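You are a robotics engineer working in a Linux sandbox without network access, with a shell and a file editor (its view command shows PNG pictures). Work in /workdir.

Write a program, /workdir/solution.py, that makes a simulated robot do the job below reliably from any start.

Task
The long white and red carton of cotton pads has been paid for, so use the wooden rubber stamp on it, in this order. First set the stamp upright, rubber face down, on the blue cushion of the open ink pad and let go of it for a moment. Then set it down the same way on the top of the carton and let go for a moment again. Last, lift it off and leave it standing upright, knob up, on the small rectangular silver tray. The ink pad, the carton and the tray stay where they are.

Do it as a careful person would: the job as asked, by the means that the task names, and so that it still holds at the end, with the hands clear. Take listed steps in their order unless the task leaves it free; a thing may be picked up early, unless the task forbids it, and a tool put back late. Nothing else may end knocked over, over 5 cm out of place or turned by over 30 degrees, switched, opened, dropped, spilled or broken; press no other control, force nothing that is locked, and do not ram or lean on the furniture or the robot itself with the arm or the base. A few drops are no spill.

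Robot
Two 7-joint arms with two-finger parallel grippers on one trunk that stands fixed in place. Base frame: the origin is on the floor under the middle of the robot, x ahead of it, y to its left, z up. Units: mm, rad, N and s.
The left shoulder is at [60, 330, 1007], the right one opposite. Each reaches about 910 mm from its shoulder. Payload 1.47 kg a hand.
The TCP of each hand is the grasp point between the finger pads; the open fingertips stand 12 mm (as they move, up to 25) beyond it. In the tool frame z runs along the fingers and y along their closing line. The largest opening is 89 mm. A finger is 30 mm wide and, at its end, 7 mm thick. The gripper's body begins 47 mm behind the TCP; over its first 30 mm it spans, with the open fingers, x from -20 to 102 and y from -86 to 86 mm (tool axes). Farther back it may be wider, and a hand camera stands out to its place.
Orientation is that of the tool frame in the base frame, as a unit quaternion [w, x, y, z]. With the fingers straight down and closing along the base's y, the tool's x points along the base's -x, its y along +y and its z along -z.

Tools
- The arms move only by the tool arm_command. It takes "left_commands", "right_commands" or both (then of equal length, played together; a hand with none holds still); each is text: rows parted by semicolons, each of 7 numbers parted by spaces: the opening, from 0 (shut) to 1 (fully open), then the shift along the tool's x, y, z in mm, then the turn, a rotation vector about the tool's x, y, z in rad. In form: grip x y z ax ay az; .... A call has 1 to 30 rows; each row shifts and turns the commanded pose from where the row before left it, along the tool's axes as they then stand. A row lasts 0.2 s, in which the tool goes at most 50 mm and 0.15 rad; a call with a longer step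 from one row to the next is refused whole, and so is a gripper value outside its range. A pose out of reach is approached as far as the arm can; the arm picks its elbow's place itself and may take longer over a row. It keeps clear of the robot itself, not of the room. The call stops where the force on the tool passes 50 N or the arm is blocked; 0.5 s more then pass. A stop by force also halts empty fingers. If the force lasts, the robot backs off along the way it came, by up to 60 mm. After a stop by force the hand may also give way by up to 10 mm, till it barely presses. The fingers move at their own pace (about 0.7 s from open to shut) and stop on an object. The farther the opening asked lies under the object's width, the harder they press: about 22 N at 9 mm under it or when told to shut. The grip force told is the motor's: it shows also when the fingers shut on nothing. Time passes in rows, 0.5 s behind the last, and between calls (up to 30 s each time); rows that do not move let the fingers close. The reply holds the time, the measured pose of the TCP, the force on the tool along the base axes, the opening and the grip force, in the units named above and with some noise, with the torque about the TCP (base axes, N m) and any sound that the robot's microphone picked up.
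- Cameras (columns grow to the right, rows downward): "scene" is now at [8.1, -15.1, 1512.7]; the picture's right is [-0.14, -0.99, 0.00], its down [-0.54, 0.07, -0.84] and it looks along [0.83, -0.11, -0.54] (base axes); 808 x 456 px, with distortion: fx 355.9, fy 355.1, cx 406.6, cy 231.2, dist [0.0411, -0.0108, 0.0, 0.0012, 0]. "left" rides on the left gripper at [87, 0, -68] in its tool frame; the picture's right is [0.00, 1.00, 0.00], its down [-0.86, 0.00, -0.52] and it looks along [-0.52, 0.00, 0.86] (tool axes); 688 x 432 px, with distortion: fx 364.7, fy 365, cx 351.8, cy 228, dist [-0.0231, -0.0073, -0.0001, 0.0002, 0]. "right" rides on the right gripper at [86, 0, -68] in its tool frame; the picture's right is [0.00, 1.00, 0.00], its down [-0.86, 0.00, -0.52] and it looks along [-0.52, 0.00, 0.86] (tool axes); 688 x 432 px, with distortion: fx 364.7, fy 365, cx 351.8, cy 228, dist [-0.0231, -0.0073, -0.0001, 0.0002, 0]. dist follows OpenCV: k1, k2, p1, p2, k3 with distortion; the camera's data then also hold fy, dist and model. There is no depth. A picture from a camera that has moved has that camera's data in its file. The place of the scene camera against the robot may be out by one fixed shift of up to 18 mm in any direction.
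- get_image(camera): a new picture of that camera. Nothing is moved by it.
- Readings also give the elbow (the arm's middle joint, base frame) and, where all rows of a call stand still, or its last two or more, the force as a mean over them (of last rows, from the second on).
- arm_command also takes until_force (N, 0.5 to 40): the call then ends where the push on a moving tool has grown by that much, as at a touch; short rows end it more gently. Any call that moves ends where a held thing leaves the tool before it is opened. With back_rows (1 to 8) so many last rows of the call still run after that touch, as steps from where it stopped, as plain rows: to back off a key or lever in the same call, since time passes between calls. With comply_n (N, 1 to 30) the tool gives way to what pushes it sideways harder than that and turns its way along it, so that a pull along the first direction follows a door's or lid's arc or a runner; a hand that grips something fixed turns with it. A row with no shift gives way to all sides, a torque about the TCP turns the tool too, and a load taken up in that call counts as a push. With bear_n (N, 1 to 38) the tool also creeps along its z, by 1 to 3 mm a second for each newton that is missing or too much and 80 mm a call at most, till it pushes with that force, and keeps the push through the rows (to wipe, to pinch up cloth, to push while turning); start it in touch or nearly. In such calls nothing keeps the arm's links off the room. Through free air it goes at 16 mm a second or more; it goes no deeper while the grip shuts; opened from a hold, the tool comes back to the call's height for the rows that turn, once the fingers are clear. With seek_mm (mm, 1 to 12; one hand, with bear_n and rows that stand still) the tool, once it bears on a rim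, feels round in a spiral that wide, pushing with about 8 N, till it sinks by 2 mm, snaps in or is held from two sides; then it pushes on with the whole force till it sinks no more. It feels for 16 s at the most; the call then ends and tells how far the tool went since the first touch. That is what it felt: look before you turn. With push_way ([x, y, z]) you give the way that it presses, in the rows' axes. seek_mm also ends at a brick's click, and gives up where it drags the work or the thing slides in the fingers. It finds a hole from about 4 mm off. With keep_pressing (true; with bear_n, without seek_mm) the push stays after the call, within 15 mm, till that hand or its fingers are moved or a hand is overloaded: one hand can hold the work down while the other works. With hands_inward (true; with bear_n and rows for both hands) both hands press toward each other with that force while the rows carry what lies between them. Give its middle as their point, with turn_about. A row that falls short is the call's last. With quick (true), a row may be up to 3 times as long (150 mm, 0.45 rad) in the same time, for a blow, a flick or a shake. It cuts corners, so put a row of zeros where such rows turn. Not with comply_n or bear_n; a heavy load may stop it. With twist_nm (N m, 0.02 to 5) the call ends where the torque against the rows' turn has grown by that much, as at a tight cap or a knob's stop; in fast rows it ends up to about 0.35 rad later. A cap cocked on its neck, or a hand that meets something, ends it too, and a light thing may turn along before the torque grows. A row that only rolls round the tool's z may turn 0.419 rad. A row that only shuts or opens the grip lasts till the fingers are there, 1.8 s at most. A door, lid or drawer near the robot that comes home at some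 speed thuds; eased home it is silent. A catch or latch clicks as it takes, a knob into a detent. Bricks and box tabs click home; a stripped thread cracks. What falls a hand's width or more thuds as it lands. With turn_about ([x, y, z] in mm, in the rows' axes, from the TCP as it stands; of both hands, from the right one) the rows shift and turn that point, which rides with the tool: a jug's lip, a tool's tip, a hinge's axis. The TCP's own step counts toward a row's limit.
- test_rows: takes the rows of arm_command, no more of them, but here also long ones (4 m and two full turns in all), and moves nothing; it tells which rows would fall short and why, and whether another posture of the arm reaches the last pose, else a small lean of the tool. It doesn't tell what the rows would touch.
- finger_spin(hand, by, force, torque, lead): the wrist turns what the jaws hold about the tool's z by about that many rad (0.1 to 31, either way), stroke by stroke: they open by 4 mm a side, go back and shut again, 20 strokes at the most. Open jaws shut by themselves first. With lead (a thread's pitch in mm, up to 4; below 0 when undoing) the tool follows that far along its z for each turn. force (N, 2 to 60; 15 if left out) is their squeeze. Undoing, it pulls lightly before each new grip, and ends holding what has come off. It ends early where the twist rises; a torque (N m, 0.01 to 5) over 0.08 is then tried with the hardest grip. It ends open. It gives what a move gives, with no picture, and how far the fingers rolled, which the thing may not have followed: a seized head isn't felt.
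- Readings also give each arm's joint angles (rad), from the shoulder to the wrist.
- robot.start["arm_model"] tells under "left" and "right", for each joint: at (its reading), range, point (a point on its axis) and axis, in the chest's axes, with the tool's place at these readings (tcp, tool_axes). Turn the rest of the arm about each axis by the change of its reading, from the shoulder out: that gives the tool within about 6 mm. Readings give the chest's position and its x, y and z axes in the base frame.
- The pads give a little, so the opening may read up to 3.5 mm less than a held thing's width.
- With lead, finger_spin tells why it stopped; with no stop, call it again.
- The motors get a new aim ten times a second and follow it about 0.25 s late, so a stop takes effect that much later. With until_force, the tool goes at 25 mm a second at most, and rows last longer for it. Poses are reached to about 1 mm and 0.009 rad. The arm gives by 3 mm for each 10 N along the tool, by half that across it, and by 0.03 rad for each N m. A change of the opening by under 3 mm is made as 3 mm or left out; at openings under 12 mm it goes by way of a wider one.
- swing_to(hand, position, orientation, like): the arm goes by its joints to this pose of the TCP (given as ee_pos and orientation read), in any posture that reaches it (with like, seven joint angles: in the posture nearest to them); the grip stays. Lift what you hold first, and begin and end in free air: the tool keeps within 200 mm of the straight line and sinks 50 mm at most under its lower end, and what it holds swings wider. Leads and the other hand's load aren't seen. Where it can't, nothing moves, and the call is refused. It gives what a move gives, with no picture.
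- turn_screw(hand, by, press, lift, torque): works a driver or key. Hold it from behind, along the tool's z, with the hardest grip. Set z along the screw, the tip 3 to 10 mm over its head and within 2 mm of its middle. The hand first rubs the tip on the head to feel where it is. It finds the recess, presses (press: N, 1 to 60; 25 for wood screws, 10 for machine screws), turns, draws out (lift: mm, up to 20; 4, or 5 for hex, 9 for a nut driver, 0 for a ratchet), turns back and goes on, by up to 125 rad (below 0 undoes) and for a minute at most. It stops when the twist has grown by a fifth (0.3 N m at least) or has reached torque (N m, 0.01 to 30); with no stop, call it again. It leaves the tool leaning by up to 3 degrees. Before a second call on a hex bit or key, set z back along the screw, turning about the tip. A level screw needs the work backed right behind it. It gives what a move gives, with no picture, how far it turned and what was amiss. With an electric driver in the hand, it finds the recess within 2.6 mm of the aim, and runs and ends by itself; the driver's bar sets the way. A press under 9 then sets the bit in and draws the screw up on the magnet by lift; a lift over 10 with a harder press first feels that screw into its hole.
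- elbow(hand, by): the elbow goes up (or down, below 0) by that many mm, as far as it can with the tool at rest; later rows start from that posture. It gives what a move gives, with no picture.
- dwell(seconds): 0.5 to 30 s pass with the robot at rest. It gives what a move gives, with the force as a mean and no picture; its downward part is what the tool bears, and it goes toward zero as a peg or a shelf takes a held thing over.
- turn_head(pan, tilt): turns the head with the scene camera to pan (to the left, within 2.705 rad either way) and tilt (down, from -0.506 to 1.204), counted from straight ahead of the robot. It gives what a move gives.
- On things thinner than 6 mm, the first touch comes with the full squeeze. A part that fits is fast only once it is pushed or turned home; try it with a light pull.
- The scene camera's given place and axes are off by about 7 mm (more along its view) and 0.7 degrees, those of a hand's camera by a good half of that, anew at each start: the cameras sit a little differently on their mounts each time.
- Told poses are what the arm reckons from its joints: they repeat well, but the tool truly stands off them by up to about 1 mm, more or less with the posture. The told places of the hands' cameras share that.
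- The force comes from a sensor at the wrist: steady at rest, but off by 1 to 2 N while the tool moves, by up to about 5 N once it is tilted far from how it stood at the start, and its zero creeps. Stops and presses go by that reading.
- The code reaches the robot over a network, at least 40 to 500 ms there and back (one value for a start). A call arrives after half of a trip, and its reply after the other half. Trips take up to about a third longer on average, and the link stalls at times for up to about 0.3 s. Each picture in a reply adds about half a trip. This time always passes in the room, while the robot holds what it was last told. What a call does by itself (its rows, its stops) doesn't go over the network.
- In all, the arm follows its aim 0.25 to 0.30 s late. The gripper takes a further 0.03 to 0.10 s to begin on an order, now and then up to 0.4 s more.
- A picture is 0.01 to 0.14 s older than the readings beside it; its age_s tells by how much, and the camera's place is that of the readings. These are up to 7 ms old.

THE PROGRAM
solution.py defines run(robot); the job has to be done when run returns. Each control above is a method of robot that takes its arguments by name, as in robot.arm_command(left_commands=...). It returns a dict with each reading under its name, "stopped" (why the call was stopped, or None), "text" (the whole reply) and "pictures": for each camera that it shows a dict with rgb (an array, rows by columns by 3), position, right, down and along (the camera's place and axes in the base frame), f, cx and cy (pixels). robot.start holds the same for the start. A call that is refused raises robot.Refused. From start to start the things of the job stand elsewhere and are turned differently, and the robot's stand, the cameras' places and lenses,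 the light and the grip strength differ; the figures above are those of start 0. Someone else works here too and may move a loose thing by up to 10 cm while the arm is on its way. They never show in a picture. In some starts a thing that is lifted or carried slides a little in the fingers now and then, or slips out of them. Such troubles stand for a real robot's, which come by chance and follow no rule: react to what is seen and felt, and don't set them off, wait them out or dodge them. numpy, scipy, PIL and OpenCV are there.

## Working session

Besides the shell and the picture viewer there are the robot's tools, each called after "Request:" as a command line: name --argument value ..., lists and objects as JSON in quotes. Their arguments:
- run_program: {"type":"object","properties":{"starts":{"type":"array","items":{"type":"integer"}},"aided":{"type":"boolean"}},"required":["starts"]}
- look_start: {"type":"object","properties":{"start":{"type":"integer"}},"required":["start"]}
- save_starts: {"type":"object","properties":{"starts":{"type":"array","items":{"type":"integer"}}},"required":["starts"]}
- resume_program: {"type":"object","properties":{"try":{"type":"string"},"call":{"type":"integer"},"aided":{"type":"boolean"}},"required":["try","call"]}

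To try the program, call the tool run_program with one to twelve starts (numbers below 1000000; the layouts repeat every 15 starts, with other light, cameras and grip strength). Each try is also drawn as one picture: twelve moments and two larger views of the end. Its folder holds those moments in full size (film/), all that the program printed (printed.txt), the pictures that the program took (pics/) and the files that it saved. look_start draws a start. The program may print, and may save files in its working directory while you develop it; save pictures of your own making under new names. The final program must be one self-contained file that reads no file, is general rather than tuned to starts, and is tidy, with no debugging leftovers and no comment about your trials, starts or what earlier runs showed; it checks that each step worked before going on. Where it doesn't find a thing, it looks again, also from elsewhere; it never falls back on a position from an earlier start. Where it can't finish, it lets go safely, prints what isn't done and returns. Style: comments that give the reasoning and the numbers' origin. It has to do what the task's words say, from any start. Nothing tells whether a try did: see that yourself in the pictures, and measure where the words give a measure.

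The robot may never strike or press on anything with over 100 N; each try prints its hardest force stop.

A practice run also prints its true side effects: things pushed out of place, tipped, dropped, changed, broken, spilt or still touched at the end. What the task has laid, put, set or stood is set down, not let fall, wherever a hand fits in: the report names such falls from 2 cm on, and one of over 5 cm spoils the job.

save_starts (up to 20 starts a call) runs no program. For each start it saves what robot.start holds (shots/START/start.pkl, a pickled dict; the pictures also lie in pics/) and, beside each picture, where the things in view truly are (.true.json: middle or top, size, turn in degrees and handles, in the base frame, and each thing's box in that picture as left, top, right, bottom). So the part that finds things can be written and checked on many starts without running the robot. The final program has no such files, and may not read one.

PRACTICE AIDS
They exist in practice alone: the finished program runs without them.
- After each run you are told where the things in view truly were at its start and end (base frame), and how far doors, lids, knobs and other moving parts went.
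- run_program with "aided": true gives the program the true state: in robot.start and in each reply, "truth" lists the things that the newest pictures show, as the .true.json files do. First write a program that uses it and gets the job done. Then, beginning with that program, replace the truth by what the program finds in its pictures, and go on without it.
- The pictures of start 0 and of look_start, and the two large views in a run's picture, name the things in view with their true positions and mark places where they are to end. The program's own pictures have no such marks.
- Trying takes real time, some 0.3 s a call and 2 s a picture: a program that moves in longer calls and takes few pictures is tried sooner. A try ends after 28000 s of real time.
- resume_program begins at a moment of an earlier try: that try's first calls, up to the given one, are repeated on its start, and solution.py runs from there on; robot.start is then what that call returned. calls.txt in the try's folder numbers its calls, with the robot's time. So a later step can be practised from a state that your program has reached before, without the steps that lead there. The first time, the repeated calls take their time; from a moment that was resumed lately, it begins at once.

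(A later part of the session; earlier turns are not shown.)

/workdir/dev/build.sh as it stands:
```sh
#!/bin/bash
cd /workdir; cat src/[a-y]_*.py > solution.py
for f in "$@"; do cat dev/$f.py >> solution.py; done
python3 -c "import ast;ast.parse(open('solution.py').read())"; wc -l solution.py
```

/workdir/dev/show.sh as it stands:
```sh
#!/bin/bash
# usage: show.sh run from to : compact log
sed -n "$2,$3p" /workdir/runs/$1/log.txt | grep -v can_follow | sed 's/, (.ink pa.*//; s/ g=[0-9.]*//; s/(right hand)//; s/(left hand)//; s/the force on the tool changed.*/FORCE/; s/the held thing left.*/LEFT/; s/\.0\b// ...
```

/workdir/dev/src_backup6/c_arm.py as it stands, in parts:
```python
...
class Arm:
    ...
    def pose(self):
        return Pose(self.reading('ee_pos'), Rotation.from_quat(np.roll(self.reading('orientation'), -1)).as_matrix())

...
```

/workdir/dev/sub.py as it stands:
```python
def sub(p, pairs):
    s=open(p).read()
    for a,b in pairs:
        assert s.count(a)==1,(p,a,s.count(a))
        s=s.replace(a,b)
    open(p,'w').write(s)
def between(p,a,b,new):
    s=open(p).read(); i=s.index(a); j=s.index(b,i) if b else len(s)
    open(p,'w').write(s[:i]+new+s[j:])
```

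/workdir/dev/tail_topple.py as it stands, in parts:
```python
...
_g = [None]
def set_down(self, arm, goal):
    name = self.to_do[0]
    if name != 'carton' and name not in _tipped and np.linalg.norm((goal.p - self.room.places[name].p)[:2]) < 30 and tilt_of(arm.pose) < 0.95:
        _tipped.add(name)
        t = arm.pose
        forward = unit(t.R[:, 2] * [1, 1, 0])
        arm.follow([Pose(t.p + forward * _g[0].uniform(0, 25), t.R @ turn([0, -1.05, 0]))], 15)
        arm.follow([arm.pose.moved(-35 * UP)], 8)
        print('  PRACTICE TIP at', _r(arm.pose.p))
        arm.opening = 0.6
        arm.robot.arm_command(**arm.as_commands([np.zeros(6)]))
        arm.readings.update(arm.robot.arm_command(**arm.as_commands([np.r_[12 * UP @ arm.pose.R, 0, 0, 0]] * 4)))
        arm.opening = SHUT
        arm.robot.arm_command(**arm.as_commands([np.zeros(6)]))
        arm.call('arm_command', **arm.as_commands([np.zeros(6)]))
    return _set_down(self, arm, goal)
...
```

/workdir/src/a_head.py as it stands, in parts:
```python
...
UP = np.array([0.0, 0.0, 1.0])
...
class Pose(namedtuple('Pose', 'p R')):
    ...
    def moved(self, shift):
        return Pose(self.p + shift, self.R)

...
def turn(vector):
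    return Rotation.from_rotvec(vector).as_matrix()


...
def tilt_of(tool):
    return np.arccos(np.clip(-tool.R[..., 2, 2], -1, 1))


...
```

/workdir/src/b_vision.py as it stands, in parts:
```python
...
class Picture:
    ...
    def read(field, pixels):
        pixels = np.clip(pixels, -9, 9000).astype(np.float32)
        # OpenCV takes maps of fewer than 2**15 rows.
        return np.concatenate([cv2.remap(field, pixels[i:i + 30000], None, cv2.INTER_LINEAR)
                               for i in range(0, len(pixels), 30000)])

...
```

```bash
cd /workdir; for s in 435 436 437 441 443 446; do grep -A12 "PRACTICE TIP" runs/032_start$s/log.txt | grep "look_down_on" | awk 'NR%2' | cut -c22-70 | tr '\n' ' ' | sed "s/^/$s/"; echo; done; n=$(grep -n "did not arrive" runs/032_start437/log.txt | head -1 | cut -d: -f1); dev/show.sh 032_start437 $((n-9)) $((n+12)) q
```

```text
435n [('rubber', [690.0, -9.0, 853.0], 144.0, 0), (' n [('rubber', [752.0, 178.0, 843.0], 176.0, 0), ( 
436n [('rubber', [609.0, -35.0, 854.0], 22.0, 2), (' n [('rubber', [705.0, 148.0, 843.0], -77.0, 0), ( 
437n [('rubber', [593.0, 195.0, 824.0], 59.0, 102),  n [('rubber', [593.0, 195.0, 824.0], 59.0, 102),  n [('rubber', [690.0, 531.0, 844.0], 47.0, 2), (' 
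441n [('rubber', [584.0, -18.0, 854.0], 175.0, 2), ( n [('rubber', [617.0, 276.0, 843.0], 119.0, 0), ( 
443n [('rubber', [600.0, -84.0, 854.0], 171.0, 2), ( n [('rubber', [655.0, 149.0, 843.0], 109.0, 0), ( 
446n [('rubber', [694.0, -62.0, 853.0], -76.0, 0), ( n [('rubber', [637.0, 187.0, 843.0], -35.0, 0), ( 
   110.7 l arm_c5  p=[536,213.4,909.4] h-8 t89 F=[-0.3,-1.9,-0.3] w=30.8 q=[0.53,0.07,-0.2,2.78,-2.94,1.26,2.92] 
   112.3 l arm_c1 ['until_force'] p=[536.2,214.4,907.6] h-8 t88 F=[-0.6,-1.7,-0.3] w=30.8 q=[0.53,0.07,-0.2,2.77,-2.93,1.25,2.92] 
   117.7 l arm_c28 ['until_force'] p=[536,213.5,873.1] h-8 t88 F=[-0.2,-2,0.5] w=30.8 q=[0.53,0.23,-0.18,2.76,-2.91,1.38,2.97] ["stopped in row 24 : FORCE
   120 l arm_c8 ['bear_n'] p=[536,213.3,872.6] h-8 t89 F=[-0.4,-1.7,4.4] w=30.8 q=[0.53,0.24,-0.18,2.76,-2.92,1.4,2.97] 
   121.7 l arm_c1  p=[535.9,213.2,872.6] h-8 t89 F=[-0.3,-1.7,0] w=62.4 q=[0.53,0.24,-0.18,2.76,-2.92,1.4,2.97] 
   123.8 l dwell1  p=[536,213.2,872.7] h-8 t89 F=[-0.4,-1.9,0] w=62.4 q=[0.53,0.24,-0.18,2.76,-2.92,1.4,2.97] 
   125.3 l arm_c4  p=[465.6,223.4,871.9] h-8 t89 F=[-0.3,-1.8,0] w=62.4 q=[0.56,0.11,-0.13,2.98,-2.84,1.5,2.97] 
   pic 18 look_back [('rubber',[553,210,853],76,0)
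   128 l arm_c9  p=[392.7,233.1,1011] h-8 t89 F=[-0.3,-1.8,-0.2] w=62.4 q=[0.2,-1.1,0.29,3.15,-2.72,0.47,2.86] ["left hand out of reach,approached as far as the arm can: 
The left hand did not arrive: out of reach.
   128.8 l arm_c5  p=[392.8,233,1010.8] h-8 t89 F=[-0.3,-1.9,-0.2] w=62.4 q=[0.2,-1.09,0.29,3.15,-2.72,0.47,2.86] ["left hand out of reach,approached as far as the arm ca
   129.7 l arm_c4  p=[392.8,233,1010.8] h-8 t89 F=[-0.3,-1.9,-0.1] w=62.4 q=[0.2,-1.09,0.29,3.15,-2.72,0.47,2.86] ["left hand out of reach,approached as far as the arm ca
   133.2 l swing1  p=[523.6,139.9,1041.1] h-0 t31 F=[-0.5,-0.4,-0.1] w=62.4 q=[0.32,-0.26,0.13,2.28,-0.33,0.65,0.67] 
   pic 19 look_down_on [('rubber',[553,210,853],76,0)
   135.6 l swing1  p=[523.4,279.7,1041.1] h-0 t31 F=[-0.3,-0.2,0] w=62.4 q=[0.09,-0.4,0.03,2.44,-0.09,0.57,0.19] 
   pic 20 look_down_on [('rubber',[553,210,853],76,0)
     find_stamp (2,([554.6,210.7,877.8],'yaw',74,'lean',0),0.52) 5.0s
The stamp stands on the ink pad.
   142.6 l swing1  p=[450.2,419.5,1150.2] h-0 t15 F=[-0.3,0.1,-0.1] w=62.4 q=[-0.22,-0.44,-0.03,2.02,0.06,1.31,-0.26] 
  TAKE right cost 1.1 tilt 22/22 roll -18/27 goal ([719.2,-113.2,924.9],'yaw',89.6,'lean',0)
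   145.4 r swing1  p=[507.1,181.5,1021.6] h30 t22 F=[-0.2,-0.1,-0.3] w=88.8 q=[0.85,0.44,0.05,1.43,-0.19,0.92,0.46] 
   pic 21 take [('rubber',[553,210,853],76,0)
```

```bash
cd /workdir; python3 - <<'E'
exec(open('dev/sub.py').read())
sub('dev/tail_topple.py',[("t.p + forward * _g[0].uniform(0, 25), t.R @ turn([0, -1.05, 0]))","t.p - forward * _g[0].uniform(15, 30), t.R @ turn([0, min(1.3, 1.6 - tilt_of(t)), 0]))"),("arm.pose.moved(-35 * UP)], 8)","arm.pose.moved(-45 * UP)], 8, until_force=4)")])
E
dev/build.sh tail tail_topple
```

```text
1486 solution.py
```

Request:
run_program --starts '[451,455,458,463,464]' --aided true

```text
start 451: the program ran to its end; ended at 280 s after 129 calls; force stops 0; side effects: none; picture: runs/033_start451/film.png
truly, at the start (base frame, mm): rubber stamp middle [663.0, -254.0, 839.0], turned 21.0 degrees; ink pad top [628.0, -23.0, 814.0], turned -166.0 degrees; cotton pad carton middle [773.0, -473.0, 831.0], turned -85.0 degrees; silver tray top [719.0, 146.0, 804.0], turned -90.0 degrees; ink pad middle [637.0, -58.0, 808.0], turned -166.0 degrees; silver display tray middle [719.0, 146.0, 804.0], turned -90.0 degrees
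truly, at the end (base frame, mm): rubber stamp middle [721.0, 145.0, 843.0], turned 91.0 degrees; ink pad top [628.0, -23.0, 814.0], turned -166.0 degrees; cotton pad carton middle [773.0, -473.0, 831.0], turned -85.0 degrees; silver tray top [719.0, 146.0, 804.0], turned -90.0 degrees
truly, parts that move: coil winder crank turns from 0 (shut) to 360 (open) degrees: 0 at the start, 0 to 0 on the way, 0 at the end; copper wire reel turns from 0 (shut) to 360 (open) degrees: 0 at the start, 0 to 0 on the way, 0 at the end; ultrasonic cleaner start key slides from 0 (shut) to 2 (open) mm: -0 at the start, -0 to -0 on the way, -0 at the end; punch case lid turns from 0 (shut) to 105 (open) degrees: -0 at the start, -0 to -0 on the way, -0 at the end
The stamp has slipped out of the right hand.
The stamp stands on the ink pad.
The stamp stands on the carton.
The stamp has slipped out of the right hand.
The stamp stands on the tray.

start 455: the program ran to its end; ended at 636 s after 311 calls; force stops 0; side effects: none; picture: runs/033_start455/film.png
truly, at the start (base frame, mm): rubber stamp middle [659.0, -349.0, 839.0], turned -100.0 degrees; ink pad top [632.0, -47.0, 814.0], turned -165.0 degrees; cotton pad carton middle [665.0, -606.0, 831.0], turned 53.0 degrees; silver tray top [655.0, 117.0, 804.0], turned -86.0 degrees
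truly, at the end (base frame, mm): rubber stamp middle [654.0, 120.0, 843.0], turned -70.0 degrees; ink pad top [632.0, -48.0, 814.0], turned -165.0 degrees; cotton pad carton middle [665.0, -606.0, 831.0], turned 53.0 degrees; silver tray top [655.0, 117.0, 804.0], turned -86.0 degrees
truly, parts that move: coil winder crank turns from 0 (shut) to 360 (open) degrees: 0 at the start, 0 to 0 on the way, 0 at the end; copper wire reel turns from 0 (shut) to 360 (open) degrees: 0 at the start, 0 to 0 on the way, 0 at the end; punch guide turns from 0 (shut) to 100 (open) degrees: -0 at the start, -0 to -0 on the way, -0 at the end
The stamp has slipped out of the right hand.
The stamp stands on the ink pad.
The stamp has slipped out of the right hand.
The stamp has slipped out of the right hand.
The stamp stands on the ink pad.
The stamp has slipped out of the right hand.
The stamp has slipped out of the right hand.
The stamp has slipped out of the right hand.
The stamp stands on the ink pad.
The stamp stands on the carton.
The stamp has slipped out of the right hand.
The stamp has slipped out of the right hand.
The stamp has slipped out of the right hand.
The stamp has moved.
The stamp stands on the tray.

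start 458: the program ran to its end; ended at 307 s after 133 calls; force stops 0; side effects: none; picture: runs/033_start458/film.png
truly, at the start (base frame, mm): rubber stamp middle [601.0, -294.0, 839.0], turned -169.0 degrees; ink pad top [630.0, -79.0, 814.0], turned 156.0 degrees; cotton pad carton middle [645.0, -587.0, 831.0], turned -87.0 degrees; silver tray top [667.0, 152.0, 804.0], turned -90.0 degrees; ink pad middle [615.0, -112.0, 808.0], turned 156.0 degrees; silver display tray middle [667.0, 152.0, 804.0], turned -90.0 degrees
truly, at the end (base frame, mm): rubber stamp middle [665.0, 155.0, 843.0], turned 105.0 degrees; ink pad top [629.0, -79.0, 814.0], turned 156.0 degrees; cotton pad carton middle [645.0, -587.0, 831.0], turned -87.0 degrees; silver tray top [667.0, 152.0, 804.0], turned -90.0 degrees
truly, parts that move: copper wire reel turns from 0 (shut) to 360 (open) degrees: 0 at the start, 0 to 0 on the way, 0 at the end; coil winder crank turns from 0 (shut) to 360 (open) degrees: 0 at the start, 0 to 0 on the way, 0 at the end; punch guide turns from 0 (shut) to 100 (open) degrees: -0 at the start, -0 to -0 on the way, -0 at the end; hole press ram slides from 0 (shut) to 28 (open) mm: 0 at the start, 0 to 0 on the way, 0 at the end
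The stamp has slipped out of the right hand.
The stamp stands on the ink pad.
The stamp stands on the carton.
The stamp has slipped out of the right hand.
The stamp stands on the tray.

start 463: the program ran to its end; ended at 800 s after 394 calls; force stops 0; side effects: stamp tipped; picture: runs/033_start463/film.png
truly, at the start (base frame, mm): rubber stamp middle [710.0, -269.0, 839.0], turned -26.0 degrees; ink pad top [616.0, -10.0, 814.0], turned 155.0 degrees; cotton pad carton middle [629.0, -343.0, 831.0], turned 1.0 degrees; silver tray top [603.0, 181.0, 804.0], turned -107.0 degrees; silver display tray middle [603.0, 181.0, 804.0], turned -107.0 degrees; ink pad middle [601.0, -43.0, 808.0], turned 155.0 degrees
truly, at the end (base frame, mm): rubber stamp middle [725.0, -277.0, 816.0], turned -1.0 degrees; ink pad top [624.0, -14.0, 814.0], turned 156.0 degrees; cotton pad carton middle [629.0, -345.0, 831.0], turned 0.0 degrees; silver tray top [603.0, 181.0, 804.0], turned -107.0 degrees; silver display tray middle [603.0, 181.0, 804.0], turned -107.0 degrees
truly, parts that move: coil winder crank turns from 0 (shut) to 360 (open) degrees: 0 at the start, 0 to 0 on the way, 0 at the end; copper wire reel turns from 0 (shut) to 360 (open) degrees: 0 at the start, 0 to 0 on the way, 0 at the end
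The stamp has slipped out of the right hand.
The stamp stands on the ink pad.
The stamp stands on the carton.
The stamp has slipped out of the right hand.
The stamp is not where it was expected.
The stamp is not where it was expected.
The stamp is not where it was expected.
The stamp is not where it was expected.
The stamp is not where it was expected.
The stamp is not where it was expected.
The stamp is not where it was expected.
The stamp is not where it was expected.
The stamp is not where it was expected.
The stamp is not where it was expected.
The stamp is not where it was expected.
The stamp is not where it was expected.
The stamp is not where it was expected.
The stamp is not where it was expected.
The stamp is not where it was expected.
The stamp is not where it was expected.
The stamp is not where it was expected.
The stamp is not where it was expected.
The stamp is not where it was expected.
The stamp is not where it was expected.
The stamp is not where it was expected.
Not done: standing the stamp on the tray.

start 464: the program ran to its end; ended at 284 s after 132 calls; force stops 0; side effects: none; picture: runs/033_start464/film.png
truly, at the start (base frame, mm): rubber stamp middle [660.0, -169.0, 839.0], turned 171.0 degrees; ink pad top [539.0, -131.0, 814.0], turned -172.0 degrees; cotton pad carton middle [601.0, -404.0, 831.0], turned -131.0 degrees; silver tray top [644.0, 141.0, 804.0], turned 130.0 degrees; silver display tray middle [644.0, 141.0, 804.0], turned 130.0 degrees; ink pad middle [544.0, -167.0, 808.0], turned -172.0 degrees
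truly, at the end (base frame, mm): rubber stamp middle [641.0, 141.0, 843.0], turned 102.0 degrees; ink pad top [557.0, -118.0, 814.0], turned -172.0 degrees; cotton pad carton middle [601.0, -404.0, 831.0], turned -131.0 degrees; silver tray top [644.0, 141.0, 804.0], turned 130.0 degrees
truly, parts that move: coil winder crank turns from 0 (shut) to 360 (open) degrees: 0 at the start, 0 to 0 on the way, 0 at the end; copper wire reel turns from 0 (shut) to 360 (open) degrees: 0 at the start, 0 to 0 on the way, 0 at the end; ultrasonic cleaner lid turns from 0 (shut) to 98 (open) degrees: -0 at the start, -0 to -0 on the way, -0 at the end
The stamp has slipped out of the right hand.
The stamp stands on the ink pad.
The stamp stands on the carton.
The stamp has slipped out of the right hand.
The stamp stands on the tray.
```

```bash
cd /workdir; ls; ls runs | tail -20; wc -l src/*.py; cat dev/build.sh; cat dev/show.sh
```

```text
dev
pics
runs
shots
solution.py
src
start0
030_start306
031_start420
031_start421
031_start422
031_start424
031_start426
031_start427
031_start428
031_start431
032_start435
032_start436
032_start437
032_start441
032_start443
032_start446
033_start451
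033_start455
033_start458
033_start463
033_start464
  115 src/a_head.py
  433 src/b_vision.py
  210 src/c_arm.py
  211 src/d_plan.py
  431 src/e_job.py
 1400 total
#!/bin/bash
cd /workdir; cat src/[a-y]_*.py > solution.py
for f in "$@"; do cat dev/$f.py >> solution.py; done
python3 -c "import ast;ast.parse(open('solution.py').read())"; wc -l solution.py
#!/bin/bash
# usage: show.sh run from to : compact log
sed -n "$2,$3p" /workdir/runs/$1/log.txt | grep -v can_follow | sed 's/, (.ink pa.*//; s/ g=[0-9.]*//; s/(right hand)//; s/(left hand)//; s/the force on the tool changed.*/FORCE/; s/the held thing left.*/LEFT/; s/\.0\b//g; s/, /,/g' | if [ -z "$4" ]; then sed 's/ q=\[[^]]*\]//'; else cat; fi | cut -c1-170
```

```bash
cd /workdir; cat src/a_head.py src/b_vision.py
```

```text
"""Ink a rubber stamp, stamp the carton with it and stand it on the tray.

The hand cameras find the things by fitting their outlines and colours. The
stamp goes from place to place held by its knob, and from one hand to the other
where neither reaches both places. Every step is checked by feel and by sight,
and done again from a new look if it did not work.

Lengths are in mm, angles in rad. Sizes of things were measured in pictures.
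"""
from collections import namedtuple
from itertools import cycle

import cv2
import numpy as np
from scipy.spatial.transform import Rotation

UP = np.array([0.0, 0.0, 1.0])
HANDS = ('left', 'right')
RANDOM = np.random.default_rng(0)

# The stamp's own frame has its origin in the middle of the knob, z pointing
# away from the rubber and x along the block.
KNOB = 15.9                              # radius of the knob
FOOT = 62.0                              # from the knob's middle to the rubber face
BLOCK = np.array([30.6, 14.7, 7.0])      # half sizes of the wooden block
BLOCK_AT = np.array([0.0, 0.0, -52.0])   # its middle
NECK = [(-41, 8.5), (-35, 8.0), (-29, 7.6), (-23, 8.1), (-18, 10.0), (-14, 11.5), (-10, 13.1)]  # z, radius
RUBBER = np.array([(x * BLOCK[0], y * BLOCK[1], -FOOT) for x in (-1, 1) for y in (-1, 1)])      # corners

# Half length and half width of the face that the stamp is set on, and the
# height of that face over the table.
FACE = {'pad': (48.0, 29.0, 14.0), 'carton': (122.5, 24.0, 62.0), 'tray': (59.0, 39.0, 4.0)}
# The same for the whole thing. The pad's open lid may lie on either side.
BODY = {'pad': (55.0, 108.0, 16.0), 'carton': (122.5, 24.0, 62.0), 'tray': (65.0, 45.0, 9.0)}


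# ---------------------------------------------------------------- geometry

class Pose(namedtuple('Pose', 'p R')):
    """A place p with the three axes as the columns of R, or an array of such."""

    def __matmul__(self, inner):
        return Pose(self.p + (self.R @ inner.p[..., None])[..., 0], self.R @ inner.R)

    def at(self, index):
        return Pose(self.p[index], self.R[index])

    def inverse(self):
        return Pose(-self.R.T @ self.p, self.R.T)

    def moved(self, shift):
        return Pose(self.p + shift, self.R)

    def points(self, local):
        return self.p + np.asarray(local, float) @ self.R.T

    def local(self, points):
        return (np.asarray(points, float) - self.p) @ self.R


def turn(vector):
    return Rotation.from_rotvec(vector).as_matrix()


def unit(v):
    return v / np.maximum(np.linalg.norm(v, axis=-1, keepdims=True), 1e-9)


def grid(*axes):
    return np.stack(np.meshgrid(*axes, indexing='ij'), -1).reshape(-1, len(axes))


def corners(half):
    return grid((-1, 1), (-1, 1), (-1, 1)) * np.asarray(half, float)


def wrap(angle):
    return (angle + np.pi) % (2 * np.pi) - np.pi


def angle_between(a, b):
    return float(Rotation.from_matrix(a.R.T @ b.R).magnitude())


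def tool_axes(heading, tilt):
    """Fingers down, then tilted towards `heading`, the camera on the upper side."""
    heading, tilt = np.asarray(heading)[..., None], np.asarray(tilt)[..., None]
    return turn(heading * UP) @ turn(tilt * [0.0, -1.0, 0.0]) @ np.diag([1.0, -1.0, -1.0])


def heading_of(tool):
    return np.arctan2(tool.R[..., 0, 1], -tool.R[..., 1, 1])


def tilt_of(tool):
    return np.arccos(np.clip(-tool.R[..., 2, 2], -1, 1))


def backed(tool, distance):
    return tool.moved(-distance * tool.R[..., 2])


def not_below(tool, height):
    return tool.moved(max(height - tool.p[2], 0) * UP)


def upright(stamp):
    """Within 8 degrees, which is twice what a fit may be off."""
    return stamp.R[2, 2] > np.cos(0.14)


def outside(pose, half, points):
    """How far points lie outside a level rectangle (below 0: inside)."""
    over = np.abs(pose.local(points)[..., :2]) - half[:2]
    return np.linalg.norm(np.maximum(over, 0), axis=-1) + np.minimum(over.max(-1), 0)


# ------------------------------------------------------------------ vision

def fingertip(opening):
    """How far the fingertips stand beyond the TCP: they swing out as they shut."""
    return float(np.interp(opening, [0, 32, 62, 89], [25, 24.5, 20.4, 12]))


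class Picture:
    """An undistorted picture as fields that can be read at points in space.

    Colours are logarithms of ratios, which shade and exposure hardly change:
    `warm` (green over blue) is about 0.35 on the table, 0.45 on the stamp and
    under 0.2 on white and silver; `red` is red over green.
    """

    def __init__(self, shot, shift=(0, 0, 0)):
        self.eye = np.asarray(shot['position'], float) + shift
        self.axes = np.array([shot['right'], shot['down'], shot['along']], float)
        self.lens = np.array([[shot['f'], 0, shot['cx']], [0, shot['fy'], shot['cy']], [0, 0, 1]])
        rgb = cv2.undistort(np.asarray(shot['rgb'], np.uint8), self.lens, np.asarray(shot['dist'], float))
        r, g, b = cv2.split(np.log(cv2.GaussianBlur(rgb.astype(np.float32), (0, 0), 1.0) + 8))
        self.colour = cv2.merge([g, r - g, g - b, np.ones_like(g)])
        # An edge is kept as its doubled angle, so that its sign does not
        # matter, with a strength that levels off above the picture's grain.
        layers = cv2.merge([g, 2 * cv2.GaussianBlur(g - b, (0, 0), 0.8)])
        du, dv = cv2.Sobel(layers, -1, 1, 0), cv2.Sobel(layers, -1, 0, 1)
        uu, vv, uv = (du * du).sum(2), (dv * dv).sum(2), (du * dv).sum(2)
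        grain = 3 * np.sqrt(np.median(uu + vv))
        size, nearby = np.sqrt(uu + vv) + 1e-6, np.ones((5, 5), np.uint8)
        edges = cv2.merge([uu - vv, 2 * uv]) / (size * (cv2.dilate(size, nearby) + grain))[..., None]
        size = cv2.dilate(np.hypot(du[..., 1], dv[..., 1]), nearby)
        warmer = cv2.merge([du[..., 1], dv[..., 1]]) / (size + grain)[..., None]
        sharp = np.dstack([edges, warmer]).astype(np.float32)
        # The blurred share lets a fit feel an edge from a few pixels off.
        self.edges = sharp + 1.3 * cv2.GaussianBlur(sharp, (0, 0), 3.0)

    def hide(self, points):
        """Disregard what lies behind the hull of these points."""
        mask = np.zeros(self.colour.shape[:2], np.uint8)
        cv2.fillConvexPoly(mask, cv2.convexHull(self.pixels(points).round().astype(np.int32)), 1)
        self.colour[mask > 0] = 0
        self.edges[mask > 0] = 0

    def pixels(self, points):
        ray = (np.asarray(points, float) - self.eye) @ (self.lens @ self.axes).T
        return ray[..., :2] / np.maximum(ray[..., 2:], 1.0)

    def on_level(self, pixels, height):
        """Where the rays through these pixels come down to that height."""
        ray = np.c_[pixels, np.ones(len(pixels))] @ np.linalg.inv(self.lens @ self.axes).T
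        return self.eye + ray * ((height - self.eye[2]) / np.minimum(ray[:, 2:], -1e-3))

    def spots(self, height, pitch, near, reach):
        """Points on that level, `pitch` pixels apart, that are in view and within
        an arm's length; with `near`, only those within `reach` of it."""
        rows, columns = self.colour.shape[:2]
        points = self.on_level(grid(np.arange(2, columns, pitch), np.arange(2, rows, pitch)), height)
        keep = np.hypot(points[:, 0] - 60, np.abs(points[:, 1]) - 330) < 950
        if near is not None:
            keep &= np.linalg.norm((points - near)[:, :2], axis=1) < reach
        return points[keep]

    @staticmethod
    def read(field, pixels):
        pixels = np.clip(pixels, -9, 9000).astype(np.float32)
        # OpenCV takes maps of fewer than 2**15 rows.
        return np.concatenate([cv2.remap(field, pixels[i:i + 30000], None, cv2.INTER_LINEAR)
                               for i in range(0, len(pixels), 30000)])

    def colour_at(self, points):
        """Brightness, red, warm and whether the point is in view at all."""
        light, red, warm, seen = np.moveaxis(self.read(self.colour, self.pixels(points)), -1, 0)
        return light, red, warm, seen > 0.99

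    def share_seen(self, points):
        return self.colour_at(np.reshape(points, (-1, *points.shape[-2:])))[3].mean(1).reshape(points.shape[:-2])

    def edge_at(self, points, along):
        """How well edges lie along these lines, how much warmer their right
        side is than their left, and whether they are in view."""
        pixels = self.pixels(points)
        u, v = np.moveaxis(unit(self.pixels(points + along) - pixels), -1, 0)
        field = self.read(self.edges, pixels)
        return (field[..., 0] * (v * v - u * u) - field[..., 1] * 2 * u * v,
                field[..., 3] * u - field[..., 2] * v, field[..., 0] != 0)


def placed(p, R, local):
    """Points of a thing for many poses at once: poses by points by 3."""
    return p[:, None] + np.asarray(local, float) @ np.swapaxes(R, 1, 2)


def mean_where(values, weights):
    return (values * weights).sum(-1) / np.maximum(weights.sum(-1), 1e-6)


def climb(rate, start, spread, rounds=16, count=140):
    """The best rated pose near `start` and its rating, by an evolution strategy.

    `spread` tells how far to search in the three shifts and the three turns.
    """
    def poses(steps):
        return start.p + steps[:, :3], turn(steps[:, 3:]) @ start.R

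    middle, cover = np.zeros(6), np.eye(6)
    spread = np.asarray(spread, float)
    for _ in range(rounds):
        trials = middle + RANDOM.normal(size=(count, 6)) @ np.linalg.cholesky(cover).T
        trials[0] = middle
        best = trials[np.argsort(-rate(*poses(trials * spread)))[:count // 10]]
        cover = 0.4 * cover + 0.6 * (best - middle).T @ (best - middle) / len(best) + 1e-6 * np.eye(6)
        middle = best.mean(0)
    p, R = poses(middle[None] * spread)
    return Pose(p[0], R[0]), float(rate(p, R)[0])


def best_fit(fits):
    """The best of these pairs of a pose and its rating; no pose if there are none."""
    return max(fits, key=lambda fit: fit[1], default=(None, 0.0))


def peaks(places, ratings, apart, count):
    """Indices of the best rated places that lie well apart."""
    order, found = np.argsort(-ratings), []
    while len(order) and len(found) < count:
        found.append(order[0])
        order = order[np.linalg.norm(places[order] - places[order[0]], axis=1) > apart]
    return found


def line(a, b, count):
    """Points along a straight edge, each with the edge's direction."""
    a, b = np.array(a, float), np.array(b, float)
    share = (np.arange(count)[:, None] + 0.5) / count
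    return np.hstack([a + share * (b - a), np.tile(unit(b - a), (count, 1))])


def outline(length, width, z, corner=0.0, pitch=7.0):
    """The four edges of a level rectangle of these half sizes."""
    x, y = length - corner, width - corner
    return np.vstack([line((-x, s * width, z), (x, s * width, z), int(2 * x / pitch)) for s in (-1, 1)]
                     + [line((s * length, -y, z), (s * length, y, z), int(2 * y / pitch)) for s in (-1, 1)])


def rate_lines(picture, p, R, lines):
    fit, _, seen = picture.edge_at(placed(p, R, lines[:, :3]), placed(0 * p, R, lines[:, 3:]))
    return fit, seen


def share_wooden(picture, points, weights=1.0):
    """How many of these points have the colour of wood, in light or in shade."""
    _, red, warm, seen = picture.colour_at(points)
    return mean_where(ramp(warm, 0.05, 0.2) * ramp(-warm, -1.0, -0.8) * ramp(-red, -0.75, -0.55), seen * weights)


def knob_rim(picture, p, count=32):
    """The knob's outline as this camera sees it, running clockwise."""
    sight = p - picture.eye
    far = np.linalg.norm(sight, axis=1)[:, None, None]
    a = unit(np.cross(picture.axes[1], sight))[:, None]
    b = np.cross(unit(sight)[:, None], a)
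    angle = np.linspace(0, 2 * np.pi, count, endpoint=False)[:, None]
    radius = KNOB * far / np.sqrt(np.maximum(far ** 2 - KNOB ** 2, 1))
    return p[:, None] + radius * (a * np.cos(angle) + b * np.sin(angle)), b * np.cos(angle) - a * np.sin(angle)


def rate_knob(picture, p, axis, count=32):
    """How well a round, wood-coloured knob fits there, and how much of it shows."""
    rim, along = knob_rim(picture, p, count)
    fit, warmer, seen = picture.edge_at(rim, along)
    # Where the knob runs into the neck it has no edge; the far side stands in.
    necked = ((rim - p[:, None]) * axis[:, None]).sum(-1) < -0.4 * KNOB
    fit = fit + np.maximum(warmer, -0.1)
    fit = np.where(necked, np.roll(fit, count // 2, 1), fit)
    # Each direction has a limited say: two strong straight edges make no knob.
    eighths = np.tanh(fit.reshape(len(p), 8, -1).mean(2))
    ways = (eighths[:, :4] + eighths[:, 4:]) / 2
    wooden = share_wooden(picture, (0.8 * rim + 0.2 * p[:, None])[:, ::count // 8])
    return np.maximum(ways.mean(1) + ways.min(1), 0) / 2 * wooden, seen.mean(1)


# Edges of one wide-open finger in the tool frame, traced in pictures: the end,
# the outer side, and the end and far side of the inner face.
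FINGER = np.vstack([line((13.7, 52.7, 11.5), (13.7, 47.9, 11.5), 6),
                    line((13.7, 53.6, -2.4), (13.7, 53.6, 10.0), 10),
                    line((9.9, 45.7, 11.0), (-12.8, 45.7, 11.0), 12),
                    line((-15.9, 45.7, 6.9), (-14.9, 45.7, -14.8), 12)])


def mount_shift(views):
    """How far a camera truly sits from its told place, in the tool frame.

    It is found from where the open fingers show, so that what is seen later is
    placed against the fingers to about a millimetre.
    """
    lines = np.vstack([FINGER, FINGER * [1, -1, 1, -1, 1, -1]])

    def rate(p, R):
        total = 0
        for picture, tool in views:
            fit, warmer, _ = picture.edge_at(placed(tool.points(p), tool.R @ R, lines[:, :3]),
                                             placed(0 * p, tool.R @ R, lines[:, 3:]))
            total = total + (fit + warmer).mean(1)
        return total

    trials = grid(*[np.arange(-12, 12.1, 1.5)] * 3)
    best = trials[rate(trials, np.tile(np.eye(3), (len(trials), 1, 1))).argmax()]
    return -climb(rate, Pose(best, np.eye(3)), [1, 1, 1, 0, 0, 0.005])[0].p


def table_height(pairs):
    """The level on which two pictures from different places agree best."""
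    def agreement(height):
        total = 0
        for a, b in pairs:
            points = a.on_level(grid(np.arange(20, 670, 4.0), np.arange(20, 280, 4.0)), height)[:, None]
            first, second = (each.read(each.edges, each.pixels(points))[..., :2] for each in (a, b))
            total += (first * second).sum()
        return total

    eye = pairs[0][0].eye[2]
    coarse = max(np.arange(eye - 650, eye - 250, 3.0), key=agreement)
    return float(max(coarse + np.arange(-3, 3.1, 0.5), key=agreement))


def patch(xs, ys, z=0.0):
    return np.array([(x, y, z) for x in xs for y in ys], float)


def ramp(value, low, high):
    return np.clip((value - low) / (high - low), 0, 1)


def rate_colours(picture, name, p, R, trust):
    """How well the colours fit the pad, carton or tray there: about 1 at best.

    What is out of view has a small say, and counts as a match of `trust`.
    """
    def share(points, measure):
        *colours, seen = picture.colour_at(placed(p, R, points))
        return mean_where(np.where(seen, measure(*colours), trust), np.where(seen, 1.0, 0.3))

    def blue(light, red, warm):
        return ramp(-red - warm, 0.3, 0.55)

    def crimson(light, red, warm):
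        return ramp(red - warm, 0.08, 0.28)     # glare fades it from over 1 to 0.3

    def white(light, red, warm):
        return ramp(-warm, -0.22, -0.1) * ramp(light, 4.6, 5.0) * (1 - blue(light, red, warm))

    def grey(light, red, warm):
        return ramp(-np.abs(warm - 0.1), -0.25, -0.14) * (1 - crimson(light, red, warm))

    if name == 'pad':       # a blue cushion in a dark rim, with the dark lid on one side
        cushion = patch(np.linspace(-44, 44, 5), (-25, 0, 25))
        light, _, _, seen = picture.colour_at(placed(p, R, cushion))
        sides = [picture.colour_at(placed(p, R, patch((-35, 0, 35), (55 * s, 89 * s), -10)))[0] for s in (-1, 1)]
        # The lid is up to 0.45 lighter than the cushion; the mat is 1.1 lighter than the blue pouch on it.
        lidless = ramp(np.array(sides) - mean_where(light, seen)[:, None], 0.6, 0.9).mean(2).min(0)
        return share(cushion, blue) * (1 - share(outline(57, 38, 2, pitch=22)[:, :3], blue)) * (1 - lidless)
    if name == 'carton':    # a red end, and white beyond it
        end = share(np.vstack([patch((-117, -97, -76, -55), (-19, 19)), patch((-118, -54), (0,))]), crimson)
        rest = share(patch(np.linspace(-43, 116, 7), (-19, 19)), white)
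        return end * rest
    # Glare and colour cast shift silver and wood alike, and the wood stays about 0.2 warmer.
    floor = patch(np.linspace(-52, 52, 5), (-32, 0, 32))
    silver = mean_where(*picture.colour_at(placed(p, R, floor))[2:])[:, None]
    around = share(outline(75, 55, -4, pitch=24)[:, :3], lambda light, red, warm: ramp(warm - silver, 0.06, 0.15))
    return share(floor, grey) * around


# The sharpest edges of each thing, in the frame of its face.
EDGES = {'pad': np.vstack([outline(50.3, 31.5, 0, 2, 4), outline(55, 36, 2, 3, 6)]),
         'carton': np.vstack([outline(122.5, 24, 0, 1, 6), line((-49, -22, 0), (-49, 22, 0), 8)]),
         'tray': outline(65, 45, 5, 12, 4)}


def fit_place(pictures, name, guess, spread, trust):
    """Fit colours and edges together, over the pictures that show the thing."""
    def rate(p, R):
        total, shown = 0, 0
        for picture in pictures:
            fit, seen = rate_lines(picture, p, R, EDGES[name])
            weight = seen.mean(1)
            total = total + weight * rate_colours(picture, name, p, R, trust) * (1 + mean_where(fit, seen)) / 2
            shown = shown + weight
        # A smaller thing would fit as well if it floated. The table's height is good to 10 mm.
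        return total / np.maximum(shown, 0.4) * ramp(-np.abs(p[:, 2] - guess.p[2]), -20, -10)

    return climb(rate, guess, spread, 12, 100)


def find_place(pictures, name, table, near=None, reach=150.0):
    """Pose and rating of the pad's cushion, the carton's top or the tray's floor.

    With `near`, only the surroundings of that point are searched.
    """
    trust = 0.3     # low, so that what is out of view is not sought out
    height = table + FACE[name][2]
    turns = turn(np.arange(0, 2 * np.pi if name == 'carton' else np.pi, np.pi / 18)[:, None] * UP)
    guesses = []
    for picture in pictures:
        spots = picture.spots(height, 6.0, near, reach)
        spots = spots[np.unique((spots / 8).round(), axis=0, return_index=True)[1]]
        if len(spots):      # bare wood need not be tried
            spots = spots[picture.colour_at(spots[:, None])[2][:, 0] < 0.3]
        if not len(spots):
            continue
        p, R = np.repeat(spots, len(turns), 0), np.tile(turns, (len(spots), 1, 1))
        rating = rate_colours(picture, name, p, R, trust)
        guesses += [Pose(p[i], R[i]) for i in peaks(p, rating, 25, 3) if rating[i] > 0.3]
    # One picture alone cannot tell the height.
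    spread = [5, 5, 3 if len(pictures) > 1 else 0, 0, 0, 0.08]
    return best_fit(fit_place(pictures, name, guess, spread, trust) for guess in guesses)


def block_edges(pitch=4.5):
    """Points along the block's edges: place, direction, and both faces' normals."""
    normals = np.vstack([np.eye(3), -np.eye(3)])
    rows = []
    for i, a in enumerate(normals):
        for b in normals[:i]:
            along = np.cross(a, b)
            if along.any():
                middle, half = BLOCK_AT + (a + b) * BLOCK, along * (BLOCK - 1.5)
                points = line(middle - half, middle + half, int(2 * np.abs(half).max() / pitch))
                rows += [[*point, *a, *b] for point in points]
    return np.array(rows)


BLOCK_EDGES = block_edges()
# Points on the block's wooden faces (top, long sides, ends), in shares of its half sizes.
BLOCK_WOOD = np.vstack([grid((-0.7, 0.7), (-0.4, 0.4), (1,)), grid((-0.7, 0.7), (-1, 1), (0,)),
                        grid((-1, 1), (0,), (0,))])


def rate_stamp(pictures, p, R):
    """How well the outlines of knob, neck and block fit: about 1 at best."""
    total, shown = 0, 0
    for picture in pictures:
        knob, seen = rate_knob(picture, p, R[:, :, 2])
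        eye = ((picture.eye - p)[:, None] @ R)        # in the stamp's frame
        sight = BLOCK_EDGES[:, :3] - eye
        first, second = [-(unit(sight) * BLOCK_EDGES[:, k:k + 3]).sum(-1) for k in (6, 9)]
        # Two edges of a face seen edge-on are one in the picture and count once.
        outer, crease = first * second < 0, ramp(np.minimum(first, second), 0.1, 0.4)
        side = unit(np.cross(UP, eye))
        z, radius = np.array(NECK).T[:, :, None]
        slope = np.gradient(radius, z[:, 0], axis=0)
        points = np.concatenate([eye + sight] + [z * UP + s * radius * side for s in (1, -1)], 1)
        along = np.concatenate([0 * sight + BLOCK_EDGES[:, 3:6]] + [-s * UP - slope * side for s in (1, -1)], 1)
        neck = np.ones((len(p), 2 * len(NECK)))
        facing = np.hstack([outer + crease, neck])
        inward = np.hstack([outer * np.sign(second), neck])
        ray = unit(points - eye)
        clear = (np.linalg.norm(np.cross(ray, points), axis=-1) > KNOB + 1) | ((ray * points).sum(-1) < 0)
        length = np.linalg.norm(np.cross(ray, along), axis=-1)
        back = np.swapaxes(R, 1, 2)
        fit, warmer, _ = picture.edge_at(p[:, None] + points @ back, along @ back)
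        weight = facing * clear * length
        fit = np.tanh(1.3 * fit + 0.5 * np.maximum(inward * warmer, -0.1))
        # Between a sum and a mean, so that neither much nor little outline is favoured.
        lines = (fit * weight).sum(1) / (0.5 * weight.sum(1) + 35)
        # Without a look at the block's colour, the rim of the pad would pass for one.
        wood = BLOCK_AT + BLOCK_WOOD * BLOCK
        squareness = np.maximum((unit(eye - wood) * np.trunc(BLOCK_WOOD)).sum(-1), 0)
        wooden = 0.4 + 0.6 * ramp(share_wooden(picture, placed(p, R, wood), squareness), 0.1, 0.6)
        total = total + seen * (knob + 0.1) * np.maximum(lines + 0.1, 0) * wooden
        shown = shown + seen
    return total / (shown + 0.15)


HEADINGS = turn(np.arange(0, 2 * np.pi, np.pi / 36)[:, None] * UP)
# The ways the stamp rests on a level top, each as its knob's height and its
# turns. It lies on the block's long side, or on the short side with the knob down.
STANDING = FOOT, HEADINGS[:36]
LYING = KNOB, np.concatenate([HEADINGS @ turn([np.pi / 2, 0, 0]), HEADINGS @ turn([0, np.pi / 2 + 0.31, 0])])


def resting_way(stamp):
    """The stamp's own direction that would point up, were it to settle on a level top."""
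    on_end = LYING[1][-1, 2]
    ways = np.array([UP, (0, 1, 0), (0, -1, 0), on_end, on_end * (-1, 1, 1)])
    return ways[(ways @ stamp.R[2]).argmax()]


def fit_stamp(pictures, guess):
    """The best fit near a guess. Close to a way in which the stamp rests on a
    level top, it is taken to rest so, which is more exact than the fit."""
    def rate(p, R):
        return rate_stamp(pictures, p, R)

    spread = np.array([2, 2, 3, 0.05, 0.05, 0.05])
    pose, rating = climb(rate, climb(rate, guess, spread, 12)[0], spread / 2, 10)
    up = pose.R @ resting_way(pose)
    if up[2] < np.cos(0.14):
        return pose, rating
    level = Pose(pose.p, Rotation.align_vectors(UP, up)[0].as_matrix() @ pose.R)
    return climb(rate, level, [1, 1, 1.5, 0, 0, 0.03], 8, 100)


def find_stamp(pictures, levels, near=None, reach=130.0, ways=(STANDING, LYING)):
    """Pose and rating of the stamp, resting on one of these levels."""
    guesses = []
    for picture in pictures:
        for level in levels:
            for height, turns in ways:
                spots = picture.spots(level + height, 3.0, near, reach)
                if not len(spots):
                    continue
                for i in peaks(spots, rate_knob(picture, spots, 0 * spots, 16)[0], 8, 5):
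                    rating = rate_stamp([picture], np.tile(spots[i], (len(turns), 1)), turns)
                    guesses.append((rating.max(), Pose(spots[i], turns[rating.argmax()])))
    guesses.sort(key=lambda guess: -guess[0])
    fits = [climb(lambda p, R: rate_stamp(pictures, p, R), guess, [2.5, 2.5, 2, 0, 0, 0.08], 8, 100)
            for _, guess in guesses[:8]]
    fits.sort(key=lambda fit: -fit[1])
    return best_fit(fit_stamp(pictures, pose) for pose, _ in fits[:2])


def table_front(pictures, table, nearest):
    """The x of the table's front edge: the clearest long line at the table's
    height between the robot and the nearest thing that stands on it."""
    xs = np.arange(nearest - 300, nearest, 1.0)
    points = patch(xs, np.arange(-500, 500, 10.0), table).reshape(len(xs), -1, 3)
    step = 0
    for picture in pictures:
        (near, *_, near_seen), (far, *_, far_seen) = (picture.colour_at(points + [s, 0, 0]) for s in (-3, 3))
        step = step + (np.clip(far - near, -0.3, 0.3) * near_seen * far_seen).sum(1)
    return float(xs[np.abs(step).argmax()])
```

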